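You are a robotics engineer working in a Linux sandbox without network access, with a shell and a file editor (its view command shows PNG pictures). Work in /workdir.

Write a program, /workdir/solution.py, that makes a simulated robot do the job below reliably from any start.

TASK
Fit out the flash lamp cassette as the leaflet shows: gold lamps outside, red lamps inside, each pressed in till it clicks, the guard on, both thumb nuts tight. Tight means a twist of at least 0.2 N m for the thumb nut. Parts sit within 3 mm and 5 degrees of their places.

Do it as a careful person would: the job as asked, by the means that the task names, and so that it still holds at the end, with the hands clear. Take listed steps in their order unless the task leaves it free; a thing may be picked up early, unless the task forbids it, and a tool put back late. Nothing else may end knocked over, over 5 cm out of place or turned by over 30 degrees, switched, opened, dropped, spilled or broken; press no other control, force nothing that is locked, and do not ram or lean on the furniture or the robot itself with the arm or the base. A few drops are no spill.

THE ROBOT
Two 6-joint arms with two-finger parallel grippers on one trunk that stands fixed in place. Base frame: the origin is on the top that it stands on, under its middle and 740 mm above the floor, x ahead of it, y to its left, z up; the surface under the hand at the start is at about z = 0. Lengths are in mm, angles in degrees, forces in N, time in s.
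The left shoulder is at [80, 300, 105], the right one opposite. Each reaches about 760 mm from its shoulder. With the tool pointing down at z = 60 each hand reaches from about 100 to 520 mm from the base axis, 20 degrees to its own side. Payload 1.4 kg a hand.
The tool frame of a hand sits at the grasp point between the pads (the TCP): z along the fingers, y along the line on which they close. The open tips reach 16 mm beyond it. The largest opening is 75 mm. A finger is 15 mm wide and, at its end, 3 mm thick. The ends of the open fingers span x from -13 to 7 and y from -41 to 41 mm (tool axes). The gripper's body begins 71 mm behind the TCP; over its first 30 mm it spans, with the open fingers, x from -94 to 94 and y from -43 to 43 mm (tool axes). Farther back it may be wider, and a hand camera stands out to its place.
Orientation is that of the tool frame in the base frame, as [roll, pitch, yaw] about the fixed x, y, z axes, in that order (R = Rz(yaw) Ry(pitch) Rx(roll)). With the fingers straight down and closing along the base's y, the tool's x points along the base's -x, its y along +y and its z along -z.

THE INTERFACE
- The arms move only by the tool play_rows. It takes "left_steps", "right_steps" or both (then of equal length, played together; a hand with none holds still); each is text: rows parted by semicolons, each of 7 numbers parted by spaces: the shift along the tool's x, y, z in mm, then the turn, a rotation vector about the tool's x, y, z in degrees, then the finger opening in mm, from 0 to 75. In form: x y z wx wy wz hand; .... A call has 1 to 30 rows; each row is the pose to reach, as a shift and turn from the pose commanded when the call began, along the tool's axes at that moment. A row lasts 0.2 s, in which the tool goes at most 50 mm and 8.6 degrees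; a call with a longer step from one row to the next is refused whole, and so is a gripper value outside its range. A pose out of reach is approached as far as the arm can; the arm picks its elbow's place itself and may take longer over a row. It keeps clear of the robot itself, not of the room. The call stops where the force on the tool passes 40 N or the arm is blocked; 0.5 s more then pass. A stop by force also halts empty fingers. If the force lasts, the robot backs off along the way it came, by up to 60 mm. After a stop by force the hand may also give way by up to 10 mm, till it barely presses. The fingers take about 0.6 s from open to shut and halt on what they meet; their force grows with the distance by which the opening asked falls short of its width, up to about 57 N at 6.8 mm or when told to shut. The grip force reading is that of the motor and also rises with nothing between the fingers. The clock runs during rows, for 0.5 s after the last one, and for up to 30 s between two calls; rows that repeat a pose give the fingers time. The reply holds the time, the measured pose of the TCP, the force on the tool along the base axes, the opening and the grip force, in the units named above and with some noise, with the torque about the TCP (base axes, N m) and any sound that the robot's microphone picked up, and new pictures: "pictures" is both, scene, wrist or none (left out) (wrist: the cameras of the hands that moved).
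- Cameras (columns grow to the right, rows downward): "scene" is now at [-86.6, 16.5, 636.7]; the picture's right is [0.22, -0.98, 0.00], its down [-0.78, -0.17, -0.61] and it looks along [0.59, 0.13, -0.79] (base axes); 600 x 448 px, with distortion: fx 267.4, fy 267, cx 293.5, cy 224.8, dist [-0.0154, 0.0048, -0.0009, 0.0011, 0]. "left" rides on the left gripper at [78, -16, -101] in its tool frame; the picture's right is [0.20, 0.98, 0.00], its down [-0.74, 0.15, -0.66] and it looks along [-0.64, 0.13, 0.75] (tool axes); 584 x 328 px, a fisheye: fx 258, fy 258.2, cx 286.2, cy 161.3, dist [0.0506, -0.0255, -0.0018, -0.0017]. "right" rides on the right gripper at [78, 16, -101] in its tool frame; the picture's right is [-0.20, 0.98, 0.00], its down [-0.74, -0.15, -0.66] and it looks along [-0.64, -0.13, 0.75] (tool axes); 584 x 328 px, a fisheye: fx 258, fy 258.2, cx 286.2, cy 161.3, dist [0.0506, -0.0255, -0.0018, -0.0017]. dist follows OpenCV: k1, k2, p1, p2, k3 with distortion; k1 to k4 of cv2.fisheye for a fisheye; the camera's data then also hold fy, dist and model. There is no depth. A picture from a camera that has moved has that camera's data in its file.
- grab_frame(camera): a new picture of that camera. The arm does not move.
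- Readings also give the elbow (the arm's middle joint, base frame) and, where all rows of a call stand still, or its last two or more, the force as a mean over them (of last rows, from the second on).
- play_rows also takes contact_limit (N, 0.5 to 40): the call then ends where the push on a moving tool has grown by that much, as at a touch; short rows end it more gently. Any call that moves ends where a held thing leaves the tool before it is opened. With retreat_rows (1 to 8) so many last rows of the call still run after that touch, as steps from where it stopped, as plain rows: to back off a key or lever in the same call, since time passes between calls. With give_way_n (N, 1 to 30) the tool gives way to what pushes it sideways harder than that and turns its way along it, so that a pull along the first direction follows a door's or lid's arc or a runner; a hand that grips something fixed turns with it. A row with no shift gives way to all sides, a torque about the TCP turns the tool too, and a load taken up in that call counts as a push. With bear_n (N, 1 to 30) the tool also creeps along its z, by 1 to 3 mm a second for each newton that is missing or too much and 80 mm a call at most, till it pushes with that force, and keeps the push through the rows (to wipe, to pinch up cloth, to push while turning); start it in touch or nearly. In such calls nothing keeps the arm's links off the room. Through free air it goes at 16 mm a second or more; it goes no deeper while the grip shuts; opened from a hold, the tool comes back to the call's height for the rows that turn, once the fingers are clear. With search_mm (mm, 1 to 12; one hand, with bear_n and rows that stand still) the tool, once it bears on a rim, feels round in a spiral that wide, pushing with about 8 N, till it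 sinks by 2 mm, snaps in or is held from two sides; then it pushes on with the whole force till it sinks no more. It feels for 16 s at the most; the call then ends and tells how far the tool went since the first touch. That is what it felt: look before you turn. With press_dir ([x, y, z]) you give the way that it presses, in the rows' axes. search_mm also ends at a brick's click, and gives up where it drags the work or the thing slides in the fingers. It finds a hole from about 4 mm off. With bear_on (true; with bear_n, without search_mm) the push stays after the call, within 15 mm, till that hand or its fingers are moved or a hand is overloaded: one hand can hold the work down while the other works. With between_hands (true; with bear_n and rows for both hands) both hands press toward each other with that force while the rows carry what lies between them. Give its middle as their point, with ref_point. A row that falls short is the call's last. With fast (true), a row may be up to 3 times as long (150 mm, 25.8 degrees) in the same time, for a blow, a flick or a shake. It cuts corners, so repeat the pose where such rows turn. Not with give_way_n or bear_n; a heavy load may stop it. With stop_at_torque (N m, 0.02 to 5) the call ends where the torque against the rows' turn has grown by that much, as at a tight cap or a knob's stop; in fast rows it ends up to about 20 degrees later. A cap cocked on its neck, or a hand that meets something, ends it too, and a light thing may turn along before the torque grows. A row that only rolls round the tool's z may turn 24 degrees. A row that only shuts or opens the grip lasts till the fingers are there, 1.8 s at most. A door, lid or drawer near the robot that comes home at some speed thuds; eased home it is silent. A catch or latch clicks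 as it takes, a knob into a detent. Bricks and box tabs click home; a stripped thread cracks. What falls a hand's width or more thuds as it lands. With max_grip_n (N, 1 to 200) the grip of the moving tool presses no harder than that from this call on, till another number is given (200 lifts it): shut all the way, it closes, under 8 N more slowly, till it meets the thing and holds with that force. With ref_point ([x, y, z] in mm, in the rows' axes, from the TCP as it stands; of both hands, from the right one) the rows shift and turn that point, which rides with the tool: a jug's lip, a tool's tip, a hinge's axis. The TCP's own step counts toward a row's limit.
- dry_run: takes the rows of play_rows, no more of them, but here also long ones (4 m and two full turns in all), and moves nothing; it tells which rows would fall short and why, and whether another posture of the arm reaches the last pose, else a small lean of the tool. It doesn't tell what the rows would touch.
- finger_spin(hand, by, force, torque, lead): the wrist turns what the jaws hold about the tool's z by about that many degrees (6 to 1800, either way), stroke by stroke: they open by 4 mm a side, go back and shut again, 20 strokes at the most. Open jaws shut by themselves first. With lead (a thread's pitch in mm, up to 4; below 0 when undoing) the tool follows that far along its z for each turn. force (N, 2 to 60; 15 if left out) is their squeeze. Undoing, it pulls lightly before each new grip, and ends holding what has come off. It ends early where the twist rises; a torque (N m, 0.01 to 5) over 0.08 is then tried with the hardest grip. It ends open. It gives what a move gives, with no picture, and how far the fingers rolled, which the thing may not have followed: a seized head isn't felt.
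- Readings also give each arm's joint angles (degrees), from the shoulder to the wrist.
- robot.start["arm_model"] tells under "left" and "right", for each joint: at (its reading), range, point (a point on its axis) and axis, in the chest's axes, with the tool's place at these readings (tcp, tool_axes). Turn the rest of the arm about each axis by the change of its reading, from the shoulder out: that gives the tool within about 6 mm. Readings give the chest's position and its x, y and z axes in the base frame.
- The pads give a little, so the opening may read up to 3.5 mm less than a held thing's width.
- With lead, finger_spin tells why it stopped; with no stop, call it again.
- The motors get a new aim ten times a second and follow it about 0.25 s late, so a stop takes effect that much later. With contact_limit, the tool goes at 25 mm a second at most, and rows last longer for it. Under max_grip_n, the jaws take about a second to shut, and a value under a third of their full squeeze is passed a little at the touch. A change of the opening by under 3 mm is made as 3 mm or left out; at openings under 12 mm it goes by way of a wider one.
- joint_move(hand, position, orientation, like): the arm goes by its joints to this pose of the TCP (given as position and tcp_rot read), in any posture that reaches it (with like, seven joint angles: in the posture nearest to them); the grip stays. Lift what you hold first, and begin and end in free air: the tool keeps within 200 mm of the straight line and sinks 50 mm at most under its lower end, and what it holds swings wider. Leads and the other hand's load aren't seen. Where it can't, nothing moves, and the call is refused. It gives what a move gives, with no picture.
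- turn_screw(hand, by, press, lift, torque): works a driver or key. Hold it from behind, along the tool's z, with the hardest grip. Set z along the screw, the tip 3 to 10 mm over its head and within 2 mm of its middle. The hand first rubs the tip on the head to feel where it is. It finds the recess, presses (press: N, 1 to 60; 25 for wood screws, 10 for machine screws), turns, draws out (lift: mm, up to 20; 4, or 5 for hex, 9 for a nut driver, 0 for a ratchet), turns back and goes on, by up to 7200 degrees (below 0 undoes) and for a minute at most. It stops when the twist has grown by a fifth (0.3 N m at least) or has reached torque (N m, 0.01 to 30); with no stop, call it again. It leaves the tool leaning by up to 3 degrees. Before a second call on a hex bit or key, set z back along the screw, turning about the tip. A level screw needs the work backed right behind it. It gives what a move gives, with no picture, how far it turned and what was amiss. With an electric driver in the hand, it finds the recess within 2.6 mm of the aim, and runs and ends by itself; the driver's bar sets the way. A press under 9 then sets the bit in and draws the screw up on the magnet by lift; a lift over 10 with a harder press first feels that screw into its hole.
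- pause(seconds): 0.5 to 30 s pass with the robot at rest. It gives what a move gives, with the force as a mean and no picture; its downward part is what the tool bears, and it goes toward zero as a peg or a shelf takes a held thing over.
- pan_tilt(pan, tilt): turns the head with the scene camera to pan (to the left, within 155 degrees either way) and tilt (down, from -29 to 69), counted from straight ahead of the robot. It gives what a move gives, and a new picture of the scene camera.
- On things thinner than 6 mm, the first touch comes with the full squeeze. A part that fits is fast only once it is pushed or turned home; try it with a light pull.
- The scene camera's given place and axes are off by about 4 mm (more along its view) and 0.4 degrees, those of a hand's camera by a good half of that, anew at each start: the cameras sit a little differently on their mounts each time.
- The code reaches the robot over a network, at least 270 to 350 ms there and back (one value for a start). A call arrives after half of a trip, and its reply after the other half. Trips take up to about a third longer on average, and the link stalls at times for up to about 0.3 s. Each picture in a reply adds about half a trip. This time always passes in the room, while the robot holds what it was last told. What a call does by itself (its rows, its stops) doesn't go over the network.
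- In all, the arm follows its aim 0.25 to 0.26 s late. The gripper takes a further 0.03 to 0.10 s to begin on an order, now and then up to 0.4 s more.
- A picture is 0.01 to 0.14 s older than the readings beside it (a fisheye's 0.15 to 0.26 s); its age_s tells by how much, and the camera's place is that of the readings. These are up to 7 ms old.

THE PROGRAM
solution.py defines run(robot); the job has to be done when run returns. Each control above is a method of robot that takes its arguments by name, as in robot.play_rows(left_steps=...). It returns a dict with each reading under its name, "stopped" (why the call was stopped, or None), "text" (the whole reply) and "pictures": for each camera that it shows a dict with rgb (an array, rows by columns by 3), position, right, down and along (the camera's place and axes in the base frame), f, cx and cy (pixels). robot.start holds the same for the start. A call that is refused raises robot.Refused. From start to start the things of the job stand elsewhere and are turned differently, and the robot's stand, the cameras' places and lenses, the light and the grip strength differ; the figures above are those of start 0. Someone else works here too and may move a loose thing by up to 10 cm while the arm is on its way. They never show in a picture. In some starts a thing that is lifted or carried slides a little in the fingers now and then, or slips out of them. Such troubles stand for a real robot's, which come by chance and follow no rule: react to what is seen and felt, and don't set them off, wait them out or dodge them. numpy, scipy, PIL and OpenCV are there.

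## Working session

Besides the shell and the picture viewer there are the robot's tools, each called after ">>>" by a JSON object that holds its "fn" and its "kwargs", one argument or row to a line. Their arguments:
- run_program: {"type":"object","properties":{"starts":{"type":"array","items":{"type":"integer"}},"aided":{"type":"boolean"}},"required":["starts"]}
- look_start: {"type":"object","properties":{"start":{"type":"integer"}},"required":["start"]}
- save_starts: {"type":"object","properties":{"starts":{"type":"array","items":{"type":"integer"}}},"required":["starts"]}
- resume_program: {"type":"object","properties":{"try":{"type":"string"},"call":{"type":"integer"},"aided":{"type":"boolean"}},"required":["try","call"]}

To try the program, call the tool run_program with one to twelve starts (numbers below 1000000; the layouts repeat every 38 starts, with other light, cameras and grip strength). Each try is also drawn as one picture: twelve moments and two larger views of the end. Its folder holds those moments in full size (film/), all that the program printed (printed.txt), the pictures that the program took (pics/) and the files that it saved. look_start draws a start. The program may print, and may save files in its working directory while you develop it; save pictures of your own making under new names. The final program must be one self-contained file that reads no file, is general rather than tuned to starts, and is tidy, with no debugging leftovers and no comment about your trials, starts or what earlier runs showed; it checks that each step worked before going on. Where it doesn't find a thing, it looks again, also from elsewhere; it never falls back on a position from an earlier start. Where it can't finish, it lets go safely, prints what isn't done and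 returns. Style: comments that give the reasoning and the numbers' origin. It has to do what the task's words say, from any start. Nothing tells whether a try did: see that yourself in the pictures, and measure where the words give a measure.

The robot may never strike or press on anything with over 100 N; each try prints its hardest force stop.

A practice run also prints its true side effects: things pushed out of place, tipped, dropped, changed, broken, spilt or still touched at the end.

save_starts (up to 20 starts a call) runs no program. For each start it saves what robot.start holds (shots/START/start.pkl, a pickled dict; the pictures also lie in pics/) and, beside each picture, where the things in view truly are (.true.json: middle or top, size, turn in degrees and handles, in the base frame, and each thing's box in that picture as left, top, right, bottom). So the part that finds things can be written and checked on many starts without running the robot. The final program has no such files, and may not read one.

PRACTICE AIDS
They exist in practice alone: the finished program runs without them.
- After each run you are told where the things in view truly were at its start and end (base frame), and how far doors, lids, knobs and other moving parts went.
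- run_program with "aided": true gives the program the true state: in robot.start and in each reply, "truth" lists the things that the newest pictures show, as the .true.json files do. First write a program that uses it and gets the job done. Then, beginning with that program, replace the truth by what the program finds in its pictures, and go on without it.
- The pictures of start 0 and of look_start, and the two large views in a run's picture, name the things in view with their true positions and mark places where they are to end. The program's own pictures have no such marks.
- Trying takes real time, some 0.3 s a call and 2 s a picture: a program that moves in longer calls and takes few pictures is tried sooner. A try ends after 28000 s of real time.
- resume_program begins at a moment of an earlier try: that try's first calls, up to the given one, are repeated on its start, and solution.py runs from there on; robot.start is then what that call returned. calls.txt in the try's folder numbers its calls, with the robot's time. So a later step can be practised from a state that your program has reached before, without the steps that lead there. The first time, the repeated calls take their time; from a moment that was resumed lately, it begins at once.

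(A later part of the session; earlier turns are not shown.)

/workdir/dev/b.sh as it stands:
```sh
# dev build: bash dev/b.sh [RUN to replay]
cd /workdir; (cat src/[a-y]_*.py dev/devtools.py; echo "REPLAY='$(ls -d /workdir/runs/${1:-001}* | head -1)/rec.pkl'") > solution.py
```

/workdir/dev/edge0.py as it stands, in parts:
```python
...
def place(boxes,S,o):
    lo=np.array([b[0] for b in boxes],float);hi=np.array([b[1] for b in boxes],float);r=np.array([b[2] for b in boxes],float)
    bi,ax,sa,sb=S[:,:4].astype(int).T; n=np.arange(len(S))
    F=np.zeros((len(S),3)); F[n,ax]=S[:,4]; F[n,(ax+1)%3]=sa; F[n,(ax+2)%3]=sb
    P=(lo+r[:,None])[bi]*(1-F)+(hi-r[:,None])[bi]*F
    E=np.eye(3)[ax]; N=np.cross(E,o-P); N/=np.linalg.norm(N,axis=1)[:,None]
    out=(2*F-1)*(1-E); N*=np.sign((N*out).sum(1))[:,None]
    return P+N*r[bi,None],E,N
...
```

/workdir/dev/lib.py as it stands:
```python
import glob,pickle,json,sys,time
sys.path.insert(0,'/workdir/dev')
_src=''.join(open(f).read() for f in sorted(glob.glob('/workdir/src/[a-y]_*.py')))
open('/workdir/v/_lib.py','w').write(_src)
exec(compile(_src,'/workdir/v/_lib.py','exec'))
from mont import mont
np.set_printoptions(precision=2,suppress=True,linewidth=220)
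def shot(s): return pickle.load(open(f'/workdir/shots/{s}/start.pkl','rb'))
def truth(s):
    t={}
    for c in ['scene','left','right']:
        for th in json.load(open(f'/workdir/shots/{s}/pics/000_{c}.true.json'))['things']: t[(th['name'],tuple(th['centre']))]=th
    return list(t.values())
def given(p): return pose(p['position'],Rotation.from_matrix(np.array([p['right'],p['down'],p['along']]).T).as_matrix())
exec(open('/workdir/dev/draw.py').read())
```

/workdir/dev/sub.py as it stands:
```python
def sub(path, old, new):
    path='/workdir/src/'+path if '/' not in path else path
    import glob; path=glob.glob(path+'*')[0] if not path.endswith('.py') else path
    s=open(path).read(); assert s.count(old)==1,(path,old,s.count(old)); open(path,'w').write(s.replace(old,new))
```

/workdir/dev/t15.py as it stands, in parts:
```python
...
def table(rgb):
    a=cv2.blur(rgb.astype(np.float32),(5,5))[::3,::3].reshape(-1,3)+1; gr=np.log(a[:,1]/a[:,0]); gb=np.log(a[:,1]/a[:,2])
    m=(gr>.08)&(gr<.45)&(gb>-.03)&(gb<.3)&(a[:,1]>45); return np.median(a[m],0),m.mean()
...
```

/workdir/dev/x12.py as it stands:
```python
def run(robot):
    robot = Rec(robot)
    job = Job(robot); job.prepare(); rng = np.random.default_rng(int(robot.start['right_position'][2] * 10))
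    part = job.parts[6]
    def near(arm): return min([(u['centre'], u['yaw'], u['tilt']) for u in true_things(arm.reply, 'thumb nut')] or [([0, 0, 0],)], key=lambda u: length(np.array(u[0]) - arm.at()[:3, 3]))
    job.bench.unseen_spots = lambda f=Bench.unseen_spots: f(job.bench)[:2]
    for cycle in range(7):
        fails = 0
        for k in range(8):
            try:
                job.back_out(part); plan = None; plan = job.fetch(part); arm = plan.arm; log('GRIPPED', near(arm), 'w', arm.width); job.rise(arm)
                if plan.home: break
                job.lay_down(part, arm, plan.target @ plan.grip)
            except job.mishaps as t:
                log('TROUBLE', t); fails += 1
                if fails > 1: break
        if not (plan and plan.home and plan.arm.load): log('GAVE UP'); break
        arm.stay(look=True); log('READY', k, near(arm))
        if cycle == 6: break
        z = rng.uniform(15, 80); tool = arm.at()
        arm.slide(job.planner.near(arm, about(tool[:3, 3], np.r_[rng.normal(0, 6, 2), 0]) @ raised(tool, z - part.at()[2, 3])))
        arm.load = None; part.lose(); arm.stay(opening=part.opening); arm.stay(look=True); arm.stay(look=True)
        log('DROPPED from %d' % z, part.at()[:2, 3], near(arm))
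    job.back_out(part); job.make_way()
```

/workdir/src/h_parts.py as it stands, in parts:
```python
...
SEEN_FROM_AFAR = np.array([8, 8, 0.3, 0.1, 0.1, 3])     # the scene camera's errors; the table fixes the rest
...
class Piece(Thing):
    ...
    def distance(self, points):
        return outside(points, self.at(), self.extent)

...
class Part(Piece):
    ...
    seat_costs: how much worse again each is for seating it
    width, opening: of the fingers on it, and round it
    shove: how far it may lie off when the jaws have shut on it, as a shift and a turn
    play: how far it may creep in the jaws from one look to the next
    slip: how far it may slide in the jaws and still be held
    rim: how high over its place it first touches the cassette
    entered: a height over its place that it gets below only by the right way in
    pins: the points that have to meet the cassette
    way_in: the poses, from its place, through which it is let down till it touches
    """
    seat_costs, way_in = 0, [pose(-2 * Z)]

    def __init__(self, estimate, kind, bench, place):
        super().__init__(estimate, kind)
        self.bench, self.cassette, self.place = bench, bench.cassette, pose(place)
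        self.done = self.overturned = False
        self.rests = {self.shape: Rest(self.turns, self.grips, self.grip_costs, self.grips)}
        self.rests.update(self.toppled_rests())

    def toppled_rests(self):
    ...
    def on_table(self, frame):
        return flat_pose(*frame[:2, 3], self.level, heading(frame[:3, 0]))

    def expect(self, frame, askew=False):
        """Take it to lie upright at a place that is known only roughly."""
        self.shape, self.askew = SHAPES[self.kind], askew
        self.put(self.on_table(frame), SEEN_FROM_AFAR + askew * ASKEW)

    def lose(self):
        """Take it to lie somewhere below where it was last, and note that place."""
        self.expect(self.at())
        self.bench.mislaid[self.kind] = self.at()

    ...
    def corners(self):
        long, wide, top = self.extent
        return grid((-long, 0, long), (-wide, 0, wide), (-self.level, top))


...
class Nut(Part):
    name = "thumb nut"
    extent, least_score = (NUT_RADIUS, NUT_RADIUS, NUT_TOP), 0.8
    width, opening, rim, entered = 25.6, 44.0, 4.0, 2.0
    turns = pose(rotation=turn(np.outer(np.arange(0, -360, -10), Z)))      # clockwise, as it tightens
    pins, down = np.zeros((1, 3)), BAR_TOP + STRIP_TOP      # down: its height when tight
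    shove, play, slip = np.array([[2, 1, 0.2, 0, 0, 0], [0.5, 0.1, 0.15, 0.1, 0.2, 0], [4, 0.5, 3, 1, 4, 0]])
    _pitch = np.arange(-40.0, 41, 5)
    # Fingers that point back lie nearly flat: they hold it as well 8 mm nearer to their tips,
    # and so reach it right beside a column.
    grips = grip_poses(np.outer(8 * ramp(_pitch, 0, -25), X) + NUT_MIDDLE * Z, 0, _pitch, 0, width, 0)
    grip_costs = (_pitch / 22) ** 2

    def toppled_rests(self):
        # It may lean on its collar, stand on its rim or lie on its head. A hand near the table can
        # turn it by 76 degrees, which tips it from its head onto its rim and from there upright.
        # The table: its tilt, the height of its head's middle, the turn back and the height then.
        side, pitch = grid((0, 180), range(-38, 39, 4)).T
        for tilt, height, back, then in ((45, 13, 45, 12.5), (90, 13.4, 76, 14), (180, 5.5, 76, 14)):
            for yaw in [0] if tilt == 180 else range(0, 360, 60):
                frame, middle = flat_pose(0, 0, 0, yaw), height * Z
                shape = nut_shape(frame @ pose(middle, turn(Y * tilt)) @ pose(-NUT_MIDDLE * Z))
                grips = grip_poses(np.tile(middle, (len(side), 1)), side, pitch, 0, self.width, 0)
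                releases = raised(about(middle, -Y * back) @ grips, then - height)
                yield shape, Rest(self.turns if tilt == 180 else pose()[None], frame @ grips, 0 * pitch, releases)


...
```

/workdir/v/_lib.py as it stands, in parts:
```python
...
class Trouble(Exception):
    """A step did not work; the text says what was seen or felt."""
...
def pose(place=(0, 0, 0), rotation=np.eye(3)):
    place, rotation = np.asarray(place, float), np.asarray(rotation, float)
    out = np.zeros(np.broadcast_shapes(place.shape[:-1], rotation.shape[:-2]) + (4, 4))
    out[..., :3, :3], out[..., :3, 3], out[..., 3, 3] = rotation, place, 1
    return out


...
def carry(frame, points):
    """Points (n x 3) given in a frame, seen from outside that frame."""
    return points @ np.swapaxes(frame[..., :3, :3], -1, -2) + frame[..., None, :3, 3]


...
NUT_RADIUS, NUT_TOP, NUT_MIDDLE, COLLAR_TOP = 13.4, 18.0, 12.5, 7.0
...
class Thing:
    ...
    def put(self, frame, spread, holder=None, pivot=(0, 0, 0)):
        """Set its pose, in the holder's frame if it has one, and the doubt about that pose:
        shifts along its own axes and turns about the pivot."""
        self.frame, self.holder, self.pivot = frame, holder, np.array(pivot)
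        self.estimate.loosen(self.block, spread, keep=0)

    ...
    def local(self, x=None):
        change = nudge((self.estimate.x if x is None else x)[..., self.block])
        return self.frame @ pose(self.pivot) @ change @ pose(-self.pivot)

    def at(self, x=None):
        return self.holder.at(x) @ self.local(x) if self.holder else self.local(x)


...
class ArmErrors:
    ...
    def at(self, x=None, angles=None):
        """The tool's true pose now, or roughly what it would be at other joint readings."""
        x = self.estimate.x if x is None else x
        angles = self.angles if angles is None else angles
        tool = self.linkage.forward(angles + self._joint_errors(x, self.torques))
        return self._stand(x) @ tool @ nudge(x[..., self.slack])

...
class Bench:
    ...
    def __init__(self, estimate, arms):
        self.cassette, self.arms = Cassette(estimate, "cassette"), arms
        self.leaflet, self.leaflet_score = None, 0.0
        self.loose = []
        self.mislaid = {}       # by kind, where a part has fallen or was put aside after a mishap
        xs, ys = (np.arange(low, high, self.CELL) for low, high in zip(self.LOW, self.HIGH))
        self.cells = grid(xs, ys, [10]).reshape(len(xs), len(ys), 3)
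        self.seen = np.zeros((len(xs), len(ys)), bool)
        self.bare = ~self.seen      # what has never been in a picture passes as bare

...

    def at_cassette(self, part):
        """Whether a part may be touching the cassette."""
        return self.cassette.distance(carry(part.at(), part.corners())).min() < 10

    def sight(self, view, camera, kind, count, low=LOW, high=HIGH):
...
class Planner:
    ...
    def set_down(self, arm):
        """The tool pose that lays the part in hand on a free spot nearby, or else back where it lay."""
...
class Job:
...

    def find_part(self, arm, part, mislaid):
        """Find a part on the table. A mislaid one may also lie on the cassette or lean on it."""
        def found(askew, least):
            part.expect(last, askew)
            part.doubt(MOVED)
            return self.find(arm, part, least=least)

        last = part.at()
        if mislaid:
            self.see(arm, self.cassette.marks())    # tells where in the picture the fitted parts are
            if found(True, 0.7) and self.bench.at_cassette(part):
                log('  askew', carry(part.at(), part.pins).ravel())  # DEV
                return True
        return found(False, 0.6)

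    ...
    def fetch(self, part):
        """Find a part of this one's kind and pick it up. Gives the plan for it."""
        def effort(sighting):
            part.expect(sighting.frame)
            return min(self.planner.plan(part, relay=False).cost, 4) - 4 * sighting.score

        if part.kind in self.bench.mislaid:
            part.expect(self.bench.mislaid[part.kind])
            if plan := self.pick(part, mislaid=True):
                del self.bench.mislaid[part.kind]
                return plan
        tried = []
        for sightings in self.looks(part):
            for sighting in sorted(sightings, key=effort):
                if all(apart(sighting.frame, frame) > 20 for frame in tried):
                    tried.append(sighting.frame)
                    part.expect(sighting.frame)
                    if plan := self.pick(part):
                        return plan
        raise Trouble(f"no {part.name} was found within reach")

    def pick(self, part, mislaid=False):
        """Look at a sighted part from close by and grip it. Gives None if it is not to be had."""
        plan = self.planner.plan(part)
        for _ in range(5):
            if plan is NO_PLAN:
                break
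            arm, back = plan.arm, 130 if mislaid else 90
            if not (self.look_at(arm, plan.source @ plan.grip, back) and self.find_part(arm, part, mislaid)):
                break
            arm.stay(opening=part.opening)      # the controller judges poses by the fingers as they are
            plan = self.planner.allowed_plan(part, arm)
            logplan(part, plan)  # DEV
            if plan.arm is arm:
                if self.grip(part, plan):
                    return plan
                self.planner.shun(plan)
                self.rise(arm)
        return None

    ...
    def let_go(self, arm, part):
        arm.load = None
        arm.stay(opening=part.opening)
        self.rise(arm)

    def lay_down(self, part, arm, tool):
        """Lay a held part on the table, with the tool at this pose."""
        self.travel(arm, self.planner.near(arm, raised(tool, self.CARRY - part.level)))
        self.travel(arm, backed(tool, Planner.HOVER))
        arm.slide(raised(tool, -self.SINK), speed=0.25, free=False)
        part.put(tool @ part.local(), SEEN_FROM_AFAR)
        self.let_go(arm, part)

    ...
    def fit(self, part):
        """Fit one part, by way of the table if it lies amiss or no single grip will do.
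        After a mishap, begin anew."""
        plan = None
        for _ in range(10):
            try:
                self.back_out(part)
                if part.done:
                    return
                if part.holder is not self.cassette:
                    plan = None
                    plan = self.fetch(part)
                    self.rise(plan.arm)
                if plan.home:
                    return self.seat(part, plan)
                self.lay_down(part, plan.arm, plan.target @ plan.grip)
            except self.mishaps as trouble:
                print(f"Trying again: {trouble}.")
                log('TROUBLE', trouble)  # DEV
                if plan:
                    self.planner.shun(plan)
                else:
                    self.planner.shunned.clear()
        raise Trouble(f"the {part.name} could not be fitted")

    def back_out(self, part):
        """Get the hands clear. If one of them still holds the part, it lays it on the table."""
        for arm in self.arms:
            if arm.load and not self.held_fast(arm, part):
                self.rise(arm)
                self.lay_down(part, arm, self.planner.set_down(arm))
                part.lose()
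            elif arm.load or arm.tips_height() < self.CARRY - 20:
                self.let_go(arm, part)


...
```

```bash
cd /workdir; cat > dev/e1.py <<'E'
exec(open('/workdir/dev/sub.py').read())
sub('h_','''    def lose(self):
        """Take it to lie somewhere below where it was last, and note that place."""
        self.expect(self.at())
        self.bench.mislaid[self.kind] = self.at()''','''    def leave(self, fallen=False):
        """Take it to lie somewhere below where it was last, and note that place."""
        self.expect(self.at())
        self.bench.left[self.kind] = self.at(), fallen''')
sub('h_','''    way_in: the poses, from its place, through which it is let down till it touches
    """
    seat_costs, way_in = 0, [pose(-2 * Z)]''','''    way_in: the poses, from its place, through which it is let down till it touches
    overlap: with a corner this far over the cassette, it is no longer taken to lie flat on the table
    """
    seat_costs, way_in, overlap = 0, [pose(-2 * Z)], -10''')
sub('h_','''    width, opening, rim, entered = 25.6, 44.0, 4.0, 2.0
''','''    width, opening, rim, entered, overlap = 25.6, 44.0, 4.0, 2.0, NUT_RADIUS
''')
sub('i_','''        self.mislaid = {}       # by kind, where a part has fallen or was put aside after a mishap
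''','''        self.left = {}      # by kind, where a part has left the fingers and whether it fell
''')
sub('i_','''    def at_cassette(self, part):
        """Whether a part may be touching the cassette."""
        return self.cassette.distance(carry(part.at(), part.corners())).min() < 10
''','''    def at_cassette(self, part):
        """Whether a part may be resting on the cassette."""
        return self.cassette.distance(carry(part.on_table(part.at()), part.corners())).min() < -part.overlap
''')
sub('g_' if 'part.lose()' in open('/workdir/src/g_motion.py').read() else 'f_','part.lose()','part.leave(fallen=True)')
sub('k_','''    def find_part(self, arm, part, mislaid):
        """Find a part on the table. A mislaid one may also lie on the cassette or lean on it."""''','''    def find_part(self, arm, part, fallen):
        """Find a part on the table. A fallen one may also lie on the cassette or lean on it."""''')
sub('k_','''        if mislaid:
            self.see''','''        if fallen:
            self.see''')
sub('k_','''        if part.kind in self.bench.mislaid:
            part.expect(self.bench.mislaid[part.kind])
            if plan := self.pick(part, mislaid=True):
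                del self.bench.mislaid[part.kind]
                return plan
''','''        if part.kind in self.bench.left:
            frame, fallen = self.bench.left[part.kind]
            part.expect(frame)
            if plan := self.pick(part, fallen):
                del self.bench.left[part.kind]
                return plan
''')
sub('k_','def pick(self, part, mislaid=False):','def pick(self, part, fallen=False):')
sub('k_','130 if mislaid else 90','130 if fallen else 90')
sub('k_','self.find_part(arm, part, mislaid)','self.find_part(arm, part, fallen)')
sub('k_','''        part.put(tool @ part.local(), SEEN_FROM_AFAR)
        self.let_go(arm, part)''','''        part.leave()
        self.let_go(arm, part)''')
sub('k_','''                    part.lose()
                raise Trouble(f"the {part.name} is not where''','''                    part.leave(fallen=True)
                raise Trouble(f"the {part.name} is not where''')
sub('k_','''self.planner.set_down(arm))
                part.lose()
''','''self.planner.set_down(arm))
''')
sub('k_','''        for _ in range(10):
            try:''','''        for _ in range(16):
            try:''')
E
python3 dev/e1.py; sed -i 's/part.lose()/part.leave(True)/g; s/bench.mislaid/bench.left/g' dev/x11.py dev/x12.py; grep -n "lose\b\|mislaid" src/* dev/fake2.py dev/devtools.py; grep -n "def outside" -A5 src/h_parts.py
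```

```text
src/k_job.py:70:        and it takes a close fit and a clear lead to overrule that."""
src/k_job.py:221:        """Look at a sighted part from close by and grip it. Gives None if it is not to be had."""
src/k_job.py:240:        """Close in on a part that has just been found, and tell whether it is in the jaws."""
10:def outside(points, frame, extent):
11-    """How far points are outside an upright box: half its length and width, and its top."""
12-    local = (points - frame[:3, 3]) @ frame[:3, :3]
13-    return np.maximum(np.maximum(np.abs(local[..., 0]) - extent[0], np.abs(local[..., 1]) - extent[1]),
14-                      local[..., 2] - extent[2])
15-
```

```bash
cd /workdir; bash dev/b.sh 022; OMP_NUM_THREADS=1 timeout 570 python3 dev/fake2.py 2>&1 | awk '{n[$2]++} END{for(k in n) print k, n[k]}'; cat dev/sm.py
```

```text
ok 38
# summary of tries: python3 dev/sm.py 022
import glob,re,sys,numpy as np
for d in sorted(glob.glob('/workdir/runs/%s*'%sys.argv[1]),key=lambda d:(d.split('_')[0],int(d.split('start')[-1]))):
    L=open(d+'/log.txt').read().split('\n'); out=[]; tips=[]; sh=[]
    for i,l in enumerate(L):
        if l.startswith('PLAN'): w=l.split(); out.append('\n   %s%s%s'%(w[1][:2],w[2][0].upper(),'>' if w[3]=='RELAY' else '') if 0 else '%s%s%s(%s)'%(w[1][:2],w[2][0].upper(),'>' if w[3]=='RELAY' else '',w[5]))
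        elif l.startswith('  tips'): tips.append(float(l.split()[-1]))
        elif l.startswith('over') and re.match(r'over \[ *\S+ +\S+ +-',l):
            v=[float(a) for a in re.findall(r'\[([^\]]*)\]',l)[1].split()]; out.append('z'+'/'.join('%.0f'%a for a in v[2::3]))
        elif l.startswith('clicked'): w=l.split(); out.append('c%s@%s'%(w[1],w[3]))
        elif l.startswith('  refused'): out.append('x')
        elif l.startswith('TROUBLE'): out.append('!!['+l[8:]+']@%d'%i)
        elif l.startswith('STOPPED'): out.append(l)
        elif l.startswith('DONE'):
            if 'nut' in l: out.append('t'+[m for m in L[:i] if m.startswith('probe')][-1].split()[-1])
            out.append('|')
    print(d.split('/')[-1],'tips %.1f..%.1f'%(min(tips or [0]),max(tips or [0])),' '.join(out))
```

>>> {"fn": "run_program", "kwargs": {
  "starts": [190,191,192,193,194,195,196,197,198,199,200,201],
  "aided": true
}}

```text
start 190: the program ran to its end; ended at 848 s after 287 calls; force stops 0; side effects: none; picture: runs/038_start190/film.png
truly, at the start (base frame, mm): lamp cassette middle [381.0, 232.0, 27.0], turned -83.0 degrees; lamp guard middle [195.0, 559.0, 10.0], turned 97.0 degrees; quartz lamp middle [164.0, -115.0, 9.0], turned -73.0 degrees; quartz lamp middle [306.0, -58.0, 9.0], turned -70.0 degrees; quartz lamp middle [397.0, -138.0, 9.0], turned -95.0 degrees; quartz lamp middle [661.0, -139.0, 9.0], turned -156.0 degrees; quartz lamp middle [460.0, -100.0, 9.0], turned -84.0 degrees; thumb nut middle [161.0, 306.0, 9.0], turned 121.0 degrees; thumb nut middle [553.0, 338.0, 9.0], turned -149.0 degrees; terminal block middle [666.0, -358.0, 12.0], turned 98.0 degrees; leaflet middle [697.0, 173.0, 133.0], turned -92.0 degrees;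 terminal block middle [718.0, -350.0, 12.0], turned 91.0 degrees; parts bin middle [719.0, -360.0, 38.0], turned -86.0 degrees; terminal block middle [770.0, -366.0, 12.0], turned 97.0 degrees
truly, at the end (base frame, mm): lamp cassette middle [381.0, 232.0, 27.0], turned -83.0 degrees; lamp guard middle [382.0, 232.0, 50.0], turned 97.0 degrees; quartz lamp middle [457.0, 242.0, 24.0], turned -83.0 degrees; quartz lamp middle [381.0, 232.0, 24.0], turned -83.0 degrees; quartz lamp middle [419.0, 237.0, 24.0], turned -83.0 degrees; quartz lamp middle [344.0, 228.0, 24.0], turned -83.0 degrees; quartz lamp middle [306.0, 223.0, 24.0], turned -83.0 degrees; thumb nut middle [366.0, 356.0, 53.0], turned 153.0 degrees; thumb nut middle [397.0, 108.0, 53.0], turned 153.0 degrees
The cassette is fitted out.

start 191: the program ran to its end; ended at 815 s after 269 calls; force stops 0; side effects: none; picture: runs/038_start191/film.png
truly, at the start (base frame, mm): lamp cassette middle [401.0, 215.0, 27.0], turned -93.0 degrees; lamp guard middle [426.0, 592.0, 10.0], turned 164.0 degrees; quartz lamp middle [298.0, -230.0, 9.0], turned -110.0 degrees; quartz lamp middle [176.0, 46.0, 9.0], turned 94.0 degrees; quartz lamp middle [380.0, -115.0, 9.0], turned -89.0 degrees; quartz lamp middle [557.0, 163.0, 9.0], turned 91.0 degrees; quartz lamp middle [472.0, -88.0, 9.0], turned -121.0 degrees; thumb nut middle [310.0, 398.0, 9.0], turned 104.0 degrees; thumb nut middle [228.0, 288.0, 9.0], turned 106.0 degrees; terminal block middle [666.0, -358.0, 12.0], turned 98.0 degrees; terminal block middle [718.0, -350.0, 12.0], turned 91.0 degrees; leaflet middle [704.0, 120.0, 133.0], turned -96.0 degrees; parts bin middle [719.0, -360.0, 38.0], turned -86.0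 degrees; terminal block middle [770.0, -366.0, 12.0], turned 97.0 degrees
truly, at the end (base frame, mm): lamp cassette middle [400.0, 215.0, 27.0], turned -93.0 degrees; lamp guard middle [401.0, 214.0, 50.0], turned 87.0 degrees; quartz lamp middle [476.0, 211.0, 24.0], turned -93.0 degrees; quartz lamp middle [400.0, 215.0, 24.0], turned 87.0 degrees; quartz lamp middle [438.0, 213.0, 24.0], turned -93.0 degrees; quartz lamp middle [362.0, 217.0, 24.0], turned 87.0 degrees; quartz lamp middle [325.0, 219.0, 24.0], turned -93.0 degrees; thumb nut middle [393.0, 90.0, 53.0], turned -132.0 degrees; thumb nut middle [408.0, 340.0, 53.0], turned -123.0 degrees
The cassette is fitted out.

start 192: the program ran to its end; ended at 853 s after 275 calls; force stops 0; side effects: none; picture: runs/038_start192/film.png
truly, at the start (base frame, mm): lamp cassette middle [421.0, 67.0, 27.0], turned -90.0 degrees; lamp guard middle [300.0, 484.0, 10.0], turned -74.0 degrees; quartz lamp middle [337.0, -203.0, 9.0], turned -89.0 degrees; quartz lamp middle [189.0, -125.0, 9.0], turned 91.0 degrees; quartz lamp middle [391.0, -221.0, 9.0], turned -87.0 degrees; quartz lamp middle [558.0, -302.0, 9.0], turned 112.0 degrees; quartz lamp middle [472.0, -220.0, 9.0], turned 94.0 degrees; thumb nut middle [253.0, 172.0, 9.0], turned 168.0 degrees; thumb nut middle [307.0, 264.0, 9.0], turned -12.0 degrees; leaflet middle [703.0, 189.0, 133.0], turned -92.0 degrees; terminal block middle [666.0, -458.0, 12.0], turned 98.0 degrees; terminal block middle [718.0, -450.0, 12.0], turned 91.0 degrees; parts bin middle [719.0, -460.0, 38.0], turned -86.0 degrees
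truly, at the end (base frame, mm): lamp cassette middle [420.0, 67.0, 27.0], turned -90.0 degrees; lamp guard middle [420.0, 67.0, 50.0], turned -90.0 degrees; quartz lamp middle [496.0, 66.0, 24.0], turned -90.0 degrees; quartz lamp middle [420.0, 67.0, 24.0], turned 90.0 degrees; quartz lamp middle [458.0, 67.0, 24.0], turned -90.0 degrees; quartz lamp middle [382.0, 67.0, 24.0], turned -90.0 degrees; quartz lamp middle [344.0, 67.0, 24.0], turned 90.0 degrees; thumb nut middle [420.0, -58.0, 53.0], turned 177.0 degrees; thumb nut middle [421.0, 192.0, 53.0], turned 61.0 degrees
The cassette is fitted out.

start 193: the program ran to its end; ended at 861 s after 289 calls; force stops 0; side effects: none; picture: runs/038_start193/film.png
truly, at the start (base frame, mm): lamp cassette middle [449.0, -13.0, 27.0], turned -86.0 degrees; lamp guard middle [424.0, 327.0, 10.0], turned 120.0 degrees; quartz lamp middle [240.0, -310.0, 9.0], turned 126.0 degrees; quartz lamp middle [160.0, -82.0, 9.0], turned 106.0 degrees; quartz lamp middle [369.0, -334.0, 9.0], turned -79.0 degrees; quartz lamp middle [547.0, -390.0, 9.0], turned 105.0 degrees; quartz lamp middle [467.0, -329.0, 9.0], turned -94.0 degrees; thumb nut middle [128.0, 234.0, 9.0], turned 38.0 degrees; thumb nut middle [203.0, 100.0, 9.0], turned -35.0 degrees; leaflet middle [716.0, -66.0, 133.0], turned -93.0 degrees; terminal block middle [666.0, 559.0, 12.0], turned 95.0 degrees; terminal block middle [666.0, -558.0, 12.0], turned 98.0 degrees; terminal block middle [718.0, -550.0, 12.0], turned 91.0 degrees; terminal block middle [719.0, 565.0, 12.0], turned 92.0 degrees; parts bin middle [719.0, 560.0, 38.0], turned -86.0 degrees; parts bin middle [719.0, -560.0, 38.0], turned -86.0 degrees
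truly, at the end (base frame, mm): lamp cassette middle [449.0, -13.0, 27.0], turned -86.0 degrees; lamp guard middle [450.0, -14.0, 50.0], turned 94.0 degrees; quartz lamp middle [525.0, -8.0, 24.0], turned -86.0 degrees; quartz lamp middle [449.0, -13.0, 24.0], turned 94.0 degrees; quartz lamp middle [487.0, -11.0, 24.0], turned 94.0 degrees; quartz lamp middle [411.0, -16.0, 24.0], turned -86.0 degrees; quartz lamp middle [373.0, -18.0, 24.0], turned -86.0 degrees; thumb nut middle [441.0, 111.0, 53.0], turned 94.0 degrees; thumb nut middle [457.0, -138.0, 53.0], turned 71.0 degrees; terminal block middle [666.0, -558.0, 12.0], turned 98.0 degrees; terminal block middle [666.0, 559.0, 12.0], turned 95.0 degrees
The cassette is fitted out.

start 194: the program ran to its end; ended at 820 s after 269 calls; force stops 0; side effects: none; picture: runs/038_start194/film.png
truly, at the start (base frame, mm): lamp cassette middle [396.0, 142.0, 27.0], turned -85.0 degrees; lamp guard middle [416.0, 481.0, 10.0], turned 94.0 degrees; quartz lamp middle [137.0, -134.0, 9.0], turned -77.0 degrees; quartz lamp middle [198.0, 33.0, 9.0], turned -93.0 degrees; quartz lamp middle [572.0, -252.0, 9.0], turned 74.0 degrees; quartz lamp middle [497.0, -161.0, 9.0], turned 95.0 degrees; quartz lamp middle [396.0, -146.0, 9.0], turned 79.0 degrees; thumb nut middle [248.0, 205.0, 9.0], turned -90.0 degrees; thumb nut middle [225.0, 427.0, 9.0], turned 60.0 degrees; leaflet middle [693.0, 182.0, 133.0], turned -89.0 degrees; parts bin middle [719.0, -460.0, 38.0], turned -86.0 degrees
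truly, at the end (base frame, mm): lamp cassette middle [396.0, 142.0, 27.0], turned -85.0 degrees; lamp guard middle [395.0, 141.0, 50.0], turned 95.0 degrees; quartz lamp middle [472.0, 148.0, 24.0], turned -85.0 degrees; quartz lamp middle [396.0, 142.0, 24.0], turned -85.0 degrees; quartz lamp middle [358.0, 139.0, 24.0], turned 95.0 degrees; quartz lamp middle [434.0, 145.0, 24.0], turned 95.0 degrees; quartz lamp middle [320.0, 136.0, 24.0], turned 95.0 degrees; thumb nut middle [386.0, 267.0, 53.0], turned 127.0 degrees; thumb nut middle [406.0, 17.0, 53.0], turned 92.0 degrees
The cassette is fitted out.

start 195: the program ran to its end; ended at 849 s after 277 calls; force stops 0; side effects: none; picture: runs/038_start195/film.png
truly, at the start (base frame, mm): lamp cassette middle [347.0, 85.0, 27.0], turned 1.0 degrees; lamp guard middle [377.0, 436.0, 10.0], turned -92.0 degrees; quartz lamp middle [338.0, -171.0, 9.0], turned -82.0 degrees; quartz lamp middle [146.0, -158.0, 9.0], turned 166.0 degrees; quartz lamp middle [166.0, 55.0, 9.0], turned -96.0 degrees; quartz lamp middle [600.0, -233.0, 9.0], turned 113.0 degrees; quartz lamp middle [431.0, -228.0, 9.0], turned -85.0 degrees; thumb nut middle [165.0, 246.0, 9.0], turned 48.0 degrees; thumb nut middle [433.0, 253.0, 9.0], turned -35.0 degrees; leaflet middle [638.0, 270.0, 133.0], turned -84.0 degrees; terminal block middle [616.0, -408.0, 12.0], turned 98.0 degrees; terminal block middle [668.0, -400.0, 12.0], turned 91.0 degrees; parts bin middle [669.0, -410.0, 38.0], turned -86.0 degrees; terminal block middle [720.0, -416.0, 12.0], turned 97.0 degrees
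truly, at the end (base frame, mm): lamp cassette middle [347.0, 85.0, 27.0], turned 1.0 degrees; lamp guard middle [347.0, 85.0, 50.0], turned -179.0 degrees; quartz lamp middle [349.0, 9.0, 24.0], turned -179.0 degrees; quartz lamp middle [347.0, 85.0, 24.0], turned -179.0 degrees; quartz lamp middle [348.0, 47.0, 24.0], turned -179.0 degrees; quartz lamp middle [346.0, 123.0, 24.0], turned -179.0 degrees; quartz lamp middle [346.0, 161.0, 24.0], turned -179.0 degrees; thumb nut middle [472.0, 87.0, 53.0], turned 58.0 degrees; thumb nut middle [222.0, 83.0, 53.0], turned 3.0 degrees; terminal block middle [616.0, -408.0, 12.0], turned 98.0 degrees; terminal block middle [616.0, 709.0, 12.0], turned 95.0 degrees
The cassette is fitted out.

start 196: the program ran to its end; ended at 963 s after 319 calls; force stops 0; side effects: none; picture: runs/038_start196/film.png
truly, at the start (base frame, mm): lamp cassette middle [409.0, 8.0, 27.0], turned 175.0 degrees; lamp guard middle [327.0, 367.0, 10.0], turned 78.0 degrees; quartz lamp middle [140.0, -76.0, 9.0], turned -72.0 degrees; quartz lamp middle [217.0, -404.0, 9.0], turned 69.0 degrees; quartz lamp middle [328.0, -272.0, 9.0], turned -78.0 degrees; quartz lamp middle [571.0, -320.0, 9.0], turned -49.0 degrees; quartz lamp middle [468.0, -307.0, 9.0], turned -91.0 degrees; thumb nut middle [327.0, 165.0, 9.0], turned 67.0 degrees; thumb nut middle [168.0, 84.0, 9.0], turned 19.0 degrees; terminal block middle [666.0, 559.0, 12.0], turned 95.0 degrees; leaflet middle [685.0, 27.0, 133.0], turned -94.0 degrees; terminal block middle [666.0, -558.0, 12.0], turned 98.0 degrees; terminal block middle [718.0, -550.0, 12.0], turned 91.0 degrees; terminal block middle [719.0, 565.0, 12.0], turned 92.0 degrees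; parts bin middle [719.0, 560.0, 38.0], turned -86.0 degrees; parts bin middle [719.0, -560.0, 38.0], turned -86.0 degrees
truly, at the end (base frame, mm): lamp cassette middle [409.0, 9.0, 27.0], turned 175.0 degrees; lamp guard middle [409.0, 8.0, 50.0], turned -5.0 degrees; quartz lamp middle [416.0, 84.0, 24.0], turned -5.0 degrees; quartz lamp middle [405.0, -29.0, 24.0], turned 175.0 degrees; quartz lamp middle [409.0, 9.0, 24.0], turned 174.0 degrees; quartz lamp middle [412.0, 47.0, 24.0], turned -5.0 degrees; quartz lamp middle [401.0, -67.0, 24.0], turned 175.0 degrees; thumb nut middle [533.0, -3.0, 53.0], turned 74.0 degrees; thumb nut middle [284.0, 20.0, 53.0], turned 73.0 degrees; terminal block middle [666.0, 559.0, 12.0], turned 95.0 degrees; terminal block middle [666.0, -558.0, 12.0], turned 98.0 degrees
The cassette is fitted out.

start 197: the program ran to its end; ended at 875 s after 298 calls; force stops 0; side effects: none; picture: runs/038_start197/film.png
truly, at the start (base frame, mm): lamp cassette middle [369.0, 220.0, 27.0], turned -6.0 degrees; lamp guard middle [407.0, 594.0, 10.0], turned 81.0 degrees; quartz lamp middle [342.0, -150.0, 9.0], turned -88.0 degrees; quartz lamp middle [107.0, -109.0, 9.0], turned -11.0 degrees; quartz lamp middle [436.0, -114.0, 9.0], turned -90.0 degrees; quartz lamp middle [546.0, 66.0, 9.0], turned -89.0 degrees; quartz lamp middle [597.0, -190.0, 9.0], turned -140.0 degrees; thumb nut middle [249.0, 598.0, 9.0], turned -135.0 degrees; thumb nut middle [145.0, 260.0, 9.0], turned 45.0 degrees; terminal block middle [666.0, -358.0, 12.0], turned 98.0 degrees; leaflet middle [698.0, 164.0, 133.0], turned -88.0 degrees; terminal block middle [718.0, -350.0, 12.0], turned 91.0 degrees; parts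 bin middle [719.0, -360.0, 38.0], turned -86.0 degrees; terminal block middle [770.0, -366.0, 12.0], turned 97.0 degrees
truly, at the end (base frame, mm): lamp cassette middle [369.0, 221.0, 27.0], turned -6.0 degrees; lamp guard middle [369.0, 221.0, 50.0], turned -6.0 degrees; quartz lamp middle [377.0, 296.0, 24.0], turned -6.0 degrees; quartz lamp middle [369.0, 221.0, 24.0], turned -6.0 degrees; quartz lamp middle [373.0, 258.0, 24.0], turned -6.0 degrees; quartz lamp middle [365.0, 183.0, 24.0], turned -6.0 degrees; quartz lamp middle [361.0, 145.0, 24.0], turned 174.0 degrees; thumb nut middle [245.0, 233.0, 53.0], turned -62.0 degrees; thumb nut middle [493.0, 208.0, 53.0], turned -34.0 degrees
The cassette is fitted out.

start 198: the program ran to its end; ended at 818 s after 271 calls; force stops 0; side effects: none; picture: runs/038_start198/film.png
truly, at the start (base frame, mm): lamp cassette middle [399.0, 184.0, 27.0], turned -90.0 degrees; lamp guard middle [396.0, 488.0, 10.0], turned -98.0 degrees; quartz lamp middle [344.0, -82.0, 9.0], turned -86.0 degrees; quartz lamp middle [115.0, -95.0, 9.0], turned -170.0 degrees; quartz lamp middle [390.0, -100.0, 9.0], turned -89.0 degrees; quartz lamp middle [528.0, -108.0, 9.0], turned -73.0 degrees; quartz lamp middle [441.0, -108.0, 9.0], turned 80.0 degrees; thumb nut middle [141.0, 225.0, 9.0], turned 46.0 degrees; thumb nut middle [224.0, 393.0, 9.0], turned -53.0 degrees; terminal block middle [666.0, -358.0, 12.0], turned 98.0 degrees; leaflet middle [685.0, 131.0, 133.0], turned -89.0 degrees; terminal block middle [718.0, -350.0, 12.0], turned 91.0 degrees; parts bin middle [719.0, -360.0, 38.0], turned -86.0 degrees; terminal block middle [770.0, -366.0, 12.0], turned 97.0 degrees
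truly, at the end (base frame, mm): lamp cassette middle [399.0, 184.0, 27.0], turned -89.0 degrees; lamp guard middle [399.0, 183.0, 50.0], turned -89.0 degrees; quartz lamp middle [475.0, 184.0, 24.0], turned -90.0 degrees; quartz lamp middle [399.0, 184.0, 24.0], turned 90.0 degrees; quartz lamp middle [437.0, 184.0, 24.0], turned -90.0 degrees; quartz lamp middle [361.0, 183.0, 24.0], turned -89.0 degrees; quartz lamp middle [323.0, 183.0, 24.0], turned 91.0 degrees; thumb nut middle [398.0, 309.0, 53.0], turned 113.0 degrees; thumb nut middle [400.0, 59.0, 53.0], turned 2.0 degrees
The cassette is fitted out.

start 199: the program ran to its end; ended at 827 s after 274 calls; force stops 0; side effects: none; picture: runs/038_start199/film.png
truly, at the start (base frame, mm): lamp cassette middle [324.0, 226.0, 27.0], turned 79.0 degrees; lamp guard middle [389.0, 593.0, 10.0], turned -87.0 degrees; quartz lamp middle [122.0, -4.0, 9.0], turned -69.0 degrees; quartz lamp middle [70.0, -168.0, 9.0], turned 163.0 degrees; quartz lamp middle [278.0, -183.0, 9.0], turned -75.0 degrees; quartz lamp middle [552.0, -226.0, 9.0], turned -99.0 degrees; quartz lamp middle [351.0, -98.0, 9.0], turned -95.0 degrees; thumb nut middle [91.0, 142.0, 9.0], turned 78.0 degrees; thumb nut middle [137.0, 453.0, 9.0], turned 61.0 degrees; terminal block middle [616.0, -408.0, 12.0], turned 98.0 degrees; leaflet middle [644.0, 160.0, 133.0], turned -87.0 degrees; terminal block middle [668.0, -400.0, 12.0], turned 91.0 degrees; parts bin middle [669.0, -410.0, 38.0], turned -86.0 degrees
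truly, at the end (base frame, mm): lamp cassette middle [324.0, 226.0, 27.0], turned 79.0 degrees; lamp guard middle [324.0, 226.0, 50.0], turned -101.0 degrees; quartz lamp middle [399.0, 211.0, 24.0], turned 79.0 degrees; quartz lamp middle [324.0, 226.0, 24.0], turned 78.0 degrees; quartz lamp middle [361.0, 219.0, 24.0], turned 79.0 degrees; quartz lamp middle [287.0, 234.0, 24.0], turned -101.0 degrees; quartz lamp middle [250.0, 241.0, 24.0], turned -101.0 degrees; thumb nut middle [299.0, 104.0, 53.0], turned 143.0 degrees; thumb nut middle [349.0, 349.0, 53.0], turned 174.0 degrees; terminal block middle [616.0, -408.0, 12.0], turned 98.0 degrees
The cassette is fitted out.

start 200: the program ran to its end; ended at 964 s after 314 calls; force stops 0; side effects: none; picture: runs/038_start200/film.png
truly, at the start (base frame, mm): lamp cassette middle [365.0, 18.0, 27.0], turned -88.0 degrees; lamp guard middle [428.0, 371.0, 10.0], turned -90.0 degrees; quartz lamp middle [315.0, -324.0, 9.0], turned 77.0 degrees; quartz lamp middle [150.0, 67.0, 9.0], turned 85.0 degrees; quartz lamp middle [399.0, -282.0, 9.0], turned -94.0 degrees; quartz lamp middle [658.0, -238.0, 9.0], turned -150.0 degrees; quartz lamp middle [486.0, -278.0, 9.0], turned -114.0 degrees; thumb nut middle [197.0, 342.0, 9.0], turned 147.0 degrees; leaflet middle [674.0, 115.0, 133.0], turned -86.0 degrees; terminal block middle [666.0, -508.0, 12.0], turned 98.0 degrees; terminal block middle [718.0, -500.0, 12.0], turned 91.0 degrees; parts bin middle [719.0, -510.0, 38.0], turned -86.0 degrees; terminal block middle [770.0, -516.0, 12.0], turned 97.0 degrees
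truly, at the end (base frame, mm): lamp cassette middle [365.0, 18.0, 27.0], turned -88.0 degrees; lamp guard middle [366.0, 17.0, 50.0], turned -88.0 degrees; quartz lamp middle [441.0, 20.0, 24.0], turned 92.0 degrees; quartz lamp middle [365.0, 18.0, 24.0], turned 91.0 degrees; quartz lamp middle [403.0, 19.0, 24.0], turned -88.0 degrees; quartz lamp middle [327.0, 17.0, 24.0], turned -88.0 degrees; quartz lamp middle [289.0, 16.0, 24.0], turned -88.0 degrees; thumb nut middle [362.0, 143.0, 53.0], turned -59.0 degrees; thumb nut middle [369.0, -107.0, 53.0], turned 163.0 degrees
The cassette is fitted out.

start 201: the program ran to its end; ended at 867 s after 289 calls; force stops 0; side effects: none; picture: runs/038_start201/film.png
truly, at the start (base frame, mm): lamp cassette middle [270.0, -145.0, 27.0], turned 179.0 degrees; lamp guard middle [415.0, 203.0, 10.0], turned 87.0 degrees; quartz lamp middle [285.0, -372.0, 9.0], turned -162.0 degrees; quartz lamp middle [148.0, -521.0, 9.0], turned 44.0 degrees; quartz lamp middle [484.0, -250.0, 9.0], turned 99.0 degrees; quartz lamp middle [509.0, -562.0, 9.0], turned 118.0 degrees; quartz lamp middle [383.0, -571.0, 9.0], turned -70.0 degrees; thumb nut middle [524.0, 23.0, 9.0], turned 97.0 degrees; thumb nut middle [478.0, -36.0, 9.0], turned -25.0 degrees; terminal block middle [666.0, 359.0, 12.0], turned 95.0 degrees; leaflet middle [713.0, -296.0, 133.0], turned -87.0 degrees; terminal block middle [719.0, 365.0, 12.0], turned 92.0 degrees; parts bin middle [719.0, 360.0, 38.0], turned -86.0 degrees; terminal block middle [769.0, 372.0, 12.0], turned 97.0 degrees
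truly, at the end (base frame, mm): lamp cassette middle [270.0, -145.0, 27.0], turned 179.0 degrees; lamp guard middle [271.0, -145.0, 50.0], turned -1.0 degrees; quartz lamp middle [271.0, -69.0, 24.0], turned 179.0 degrees; quartz lamp middle [270.0, -107.0, 24.0], turned 179.0 degrees; quartz lamp middle [269.0, -183.0, 24.0], turned -1.0 degrees; quartz lamp middle [270.0, -145.0, 24.0], turned 179.0 degrees; quartz lamp middle [269.0, -221.0, 24.0], turned -1.0 degrees; thumb nut middle [395.0, -146.0, 53.0], turned 176.0 degrees; thumb nut middle [145.0, -143.0, 53.0], turned -170.0 degrees
The cassette is fitted out.
```

```bash
cd /workdir; python3 dev/sm.py 038; cat dev/t70.py; python3 dev/t70.py 038 2>&1 | tail -30
```

```text
038_start190 tips -0.6..1.0 reL(0.0) reL(0.0) z2/2 c1@21 | reL(0.1) z4/-3 c1@21 | reR(0.6) z2/3 c1@15 | goL(0.0) z1/2 c1@18 | goL(0.1) z2/2 c1@18 | guL(0.0) z-1/0 | nuL(0.2) z-1 t0.40 | x nuL(0.7) z-0 t0.38 |
038_start191 tips -0.5..0.7 reL(0.0) reL(1.5) z2/2 c1@18 | reL(0.0) z2/0 c1@9 | reL(0.1) z2/3 c1@9 | goL(0.2) z3/2 c1@12 | goR(0.3) z2/2 c1@15 | guL(2.0) z-0/0 | nuL(0.0) z-1 t0.33 | nuL(0.0) z-0 t0.38 |
038_start192 tips -1.2..0.5 reL(0.0) z2/2 c1@21 | reR(0.2) z3/0 c1@15 | reR(0.1) z2/1 c1@12 | goL(0.2) z2/-1 c1@21 | goR(0.0) z2/3 c1@21 | guL(2.0) z-0/-0 | nuR(0.7) z-1 t0.49 | nuL(0.0) z-0 t0.41 |
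038_start193 tips -0.6..1.2 reR(0.0) z2/1 c1@24 | reR(0.1) z2/5 c1@15 | reR(0.0) z2/2 c1@24 | goR(0.2) z3/-0 c1@21 | goR(0.0) z1/0 c1@18 | guL(0.2) z-0/-0 | nuR(0.1) z-0 t0.33 | nuL>(2.0) nuL(0.1) z-1 t0.31 |
038_start194 tips -0.9..0.6 reL(0.0) z2/2 c1@24 | reR(0.6) z2/3 c1@15 | reR(0.1) z3/-0 c1@9 | goL(0.2) z1/2 c1@9 | goR(0.0) z1/2 c1@18 | guL(0.0) z3/14 z-0/-0 | nuL(0.5) z-1 t0.42 | nuL(0.0) z-0 t0.35 |
038_start195 tips -0.9..1.4 reL(0.0) z2/4 c1@24 | reR(0.0) z2/3 c1@18 | reR(0.5) z3/2 c1@15 | goR(0.0) z1/2 c1@18 | goR(0.2) z2/2 c1@18 | guL(0.0) z-1/-0 | nuL(0.0) z-0 t0.31 | nuL(1.2) z-0 t0.39 |
038_start196 tips -1.6..0.2 reR(0.0) z0/7 z2/4 c1@18 | reR(0.0) z2/2 c1@9 | reR(0.0) z2/3 c1@21 | goL(0.1) z2/-0 c1@18 | goR(0.0) z1/2 c1@9 | guL(0.0) z-1/0 | nuL(3.7) z-1 t0.39 | nuL(0.0) z-2 t0.38 |
038_start197 tips -1.3..0.9 reL(0.0) z1/2 c1@18 | reL(0.2) z3/0 c1@24 | reL(0.2) z1/4 c1@15 | goL(0.0) z1/3 c1@21 | goR(0.2) z2/2 c1@9 | guL(0.0) z-1/-0 | nuL>(3.0) nuL(0.7) z-0 t0.32 | nuL(0.0) z-0 t0.37 |
038_start198 tips -1.3..0.7 reL(0.0) z2/2 c1@24 | reL(0.1) z2/2 c1@21 | reR(0.3) z2/1 c1@18 | goL(0.0) z1/2 c1@12 | goR(0.1) z1/3 c1@18 | guL(0.0) z-1/-0 | nuL(0.1) z-1 t0.41 | nuL(0.3) z-0 t0.36 |
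038_start199 tips -1.9..1.4 x reL(0.1) z2/2 c1@15 | reL(0.0) z2/2 c1@21 | reR(0.3) z2/1 c1@18 | goL(0.1) z2/-0 c1@9 | goL(0.0) z1/2 c1@21 | guL(0.0) z-0/-0 | nuL(0.0) z-1 t0.41 | nuL(0.0) z-0 t0.36 |
038_start200 tips -0.7..2.8 reL(0.0) z2/4 c1@21 | reR(0.0) z1/2 c1@9 | reR(0.4) z2/2 c1@9 | goR(0.0) z1/2 c1@15 | goR(0.0) z1/3 c1@15 | guL(0.0) z-1/-0 | nuL(2.0) z-1 t0.39 | x nuL>(4.2) nuL(0.0) z-1 t0.35 |
038_start201 tips -0.4..0.9 reR(0.0) z1/2 c1@18 | reR(0.0) z1/3 c1@12 | reR(0.0) z2/2 c1@18 | goR(0.0) z1/3 c1@12 | goR(0.0) z2/4 c1@18 | guL(2.2) z14/6 z-0/-0 | nuR(0.1) z-0 t0.46 | nuR(1.5) z-1 t0.45 |
# lowest shares by situation
import glob,re,sys,numpy as np,collections
S=collections.defaultdict(list)
for run in sys.argv[1:]:
  for d in sorted(glob.glob('/workdir/runs/%s*'%run)):
    for l in open(d+'/log.txt'):
        m=re.match(r'  pic (\d+) (see|find) (.*?) *\|',l)
        if not m: continue
        ts=re.findall(r'(\w+) ([\d.]+)/(\d+)',m[3]); key=m[2]+' '+'+'.join(t[0] if t[0] not in('red','gold') else 'lamp' for t in ts)
        for t in ts: S[key+' : '+(t[0] if t[0] not in('red','gold') else 'lamp')].append((float(t[1]),d.split('/')[-1][:3]+'_'+d.split('start')[-1],int(m[1])))
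for k,v in sorted(S.items()):
    v.sort(); a=np.array([x[0] for x in v]); seen=[]; 
    for x in v:
        if x[1] not in [y[1] for y in seen]: seen.append(x)
    print('%-32s %4d'%(k,len(v)),np.percentile(a,[1,5,25,50]).round(2),' '.join('%.2f@%s:%d'%x for x in seen[:4]))
find cass : cass                   25 [0.3  0.7  0.84 0.87] 0.18@038_197:2 0.68@038_201:5 0.78@038_196:2 0.81@038_200:2
find guar : guar                   12 [0.97 0.98 0.98 0.99] 0.97@038_197:48 0.98@038_193:48 0.98@038_194:47 0.98@038_195:51
find lamp : lamp                   62 [0.8  0.93 0.97 0.98] 0.76@038_193:33 0.82@038_192:32 0.91@038_196:38 0.93@038_198:32
find nut : nut                     27 [0.85 0.93 1.   1.  ] 0.83@038_196:65 0.90@038_201:88 1.00@038_190:59 1.00@038_191:57
see cass : cass                    48 [0.69 0.7  0.81 0.88] 0.68@038_200:3 0.70@038_196:6 0.70@038_197:5 0.71@038_194:7
see cass+guar : cass               81 [0.67 0.73 0.77 0.82] 0.59@038_196:61 0.72@038_194:53 0.72@038_200:51 0.73@038_198:54
see cass+guar : guar               81 [0.75 0.78 0.86 0.9 ] 0.69@038_196:64 0.76@038_194:59 0.76@038_198:56 0.77@038_192:59
see cass+guar+nut : cass          435 [0.45 0.52 0.62 0.7 ] 0.38@038_190:97 0.40@038_200:99 0.43@038_194:83 0.46@038_201:72
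see cass+guar+nut : guar          435 [0.55 0.57 0.66 0.76] 0.07@038_196:69 0.56@038_195:70 0.56@038_200:107 0.56@038_201:103
see cass+guar+nut : nut           435 [0.65 0.73 0.88 0.94] 0.59@038_190:95 0.60@038_201:82 0.67@038_200:83 0.68@038_194:95
see cass+lamp : cass              303 [0.67 0.71 0.77 0.81] 0.62@038_197:45 0.65@038_196:42 0.67@038_193:38 0.67@038_198:28
see cass+lamp : lamp              303 [0.57 0.63 0.76 0.86] 0.46@038_192:20 0.52@038_191:22 0.54@038_197:21 0.57@038_194:19
see fing+fing : fing               48 [0.84 0.95 1.   1.  ] 0.76@038_200:0 0.94@038_195:0 0.95@038_197:0 0.95@038_201:1
see guar : guar                    24 [0.9  0.92 0.95 0.96] 0.90@038_191:50 0.92@038_196:56 0.92@038_198:50 0.93@038_193:50
see lamp : lamp                   122 [0.13 0.79 0.92 0.96] 0.00@038_190:9 0.00@038_191:9 0.63@038_194:18 0.77@038_198:43
see nut : nut                      54 [0.87 0.9  1.   1.  ] 0.83@038_200:93 0.90@038_190:81 0.90@038_192:63 0.93@038_197:61
```

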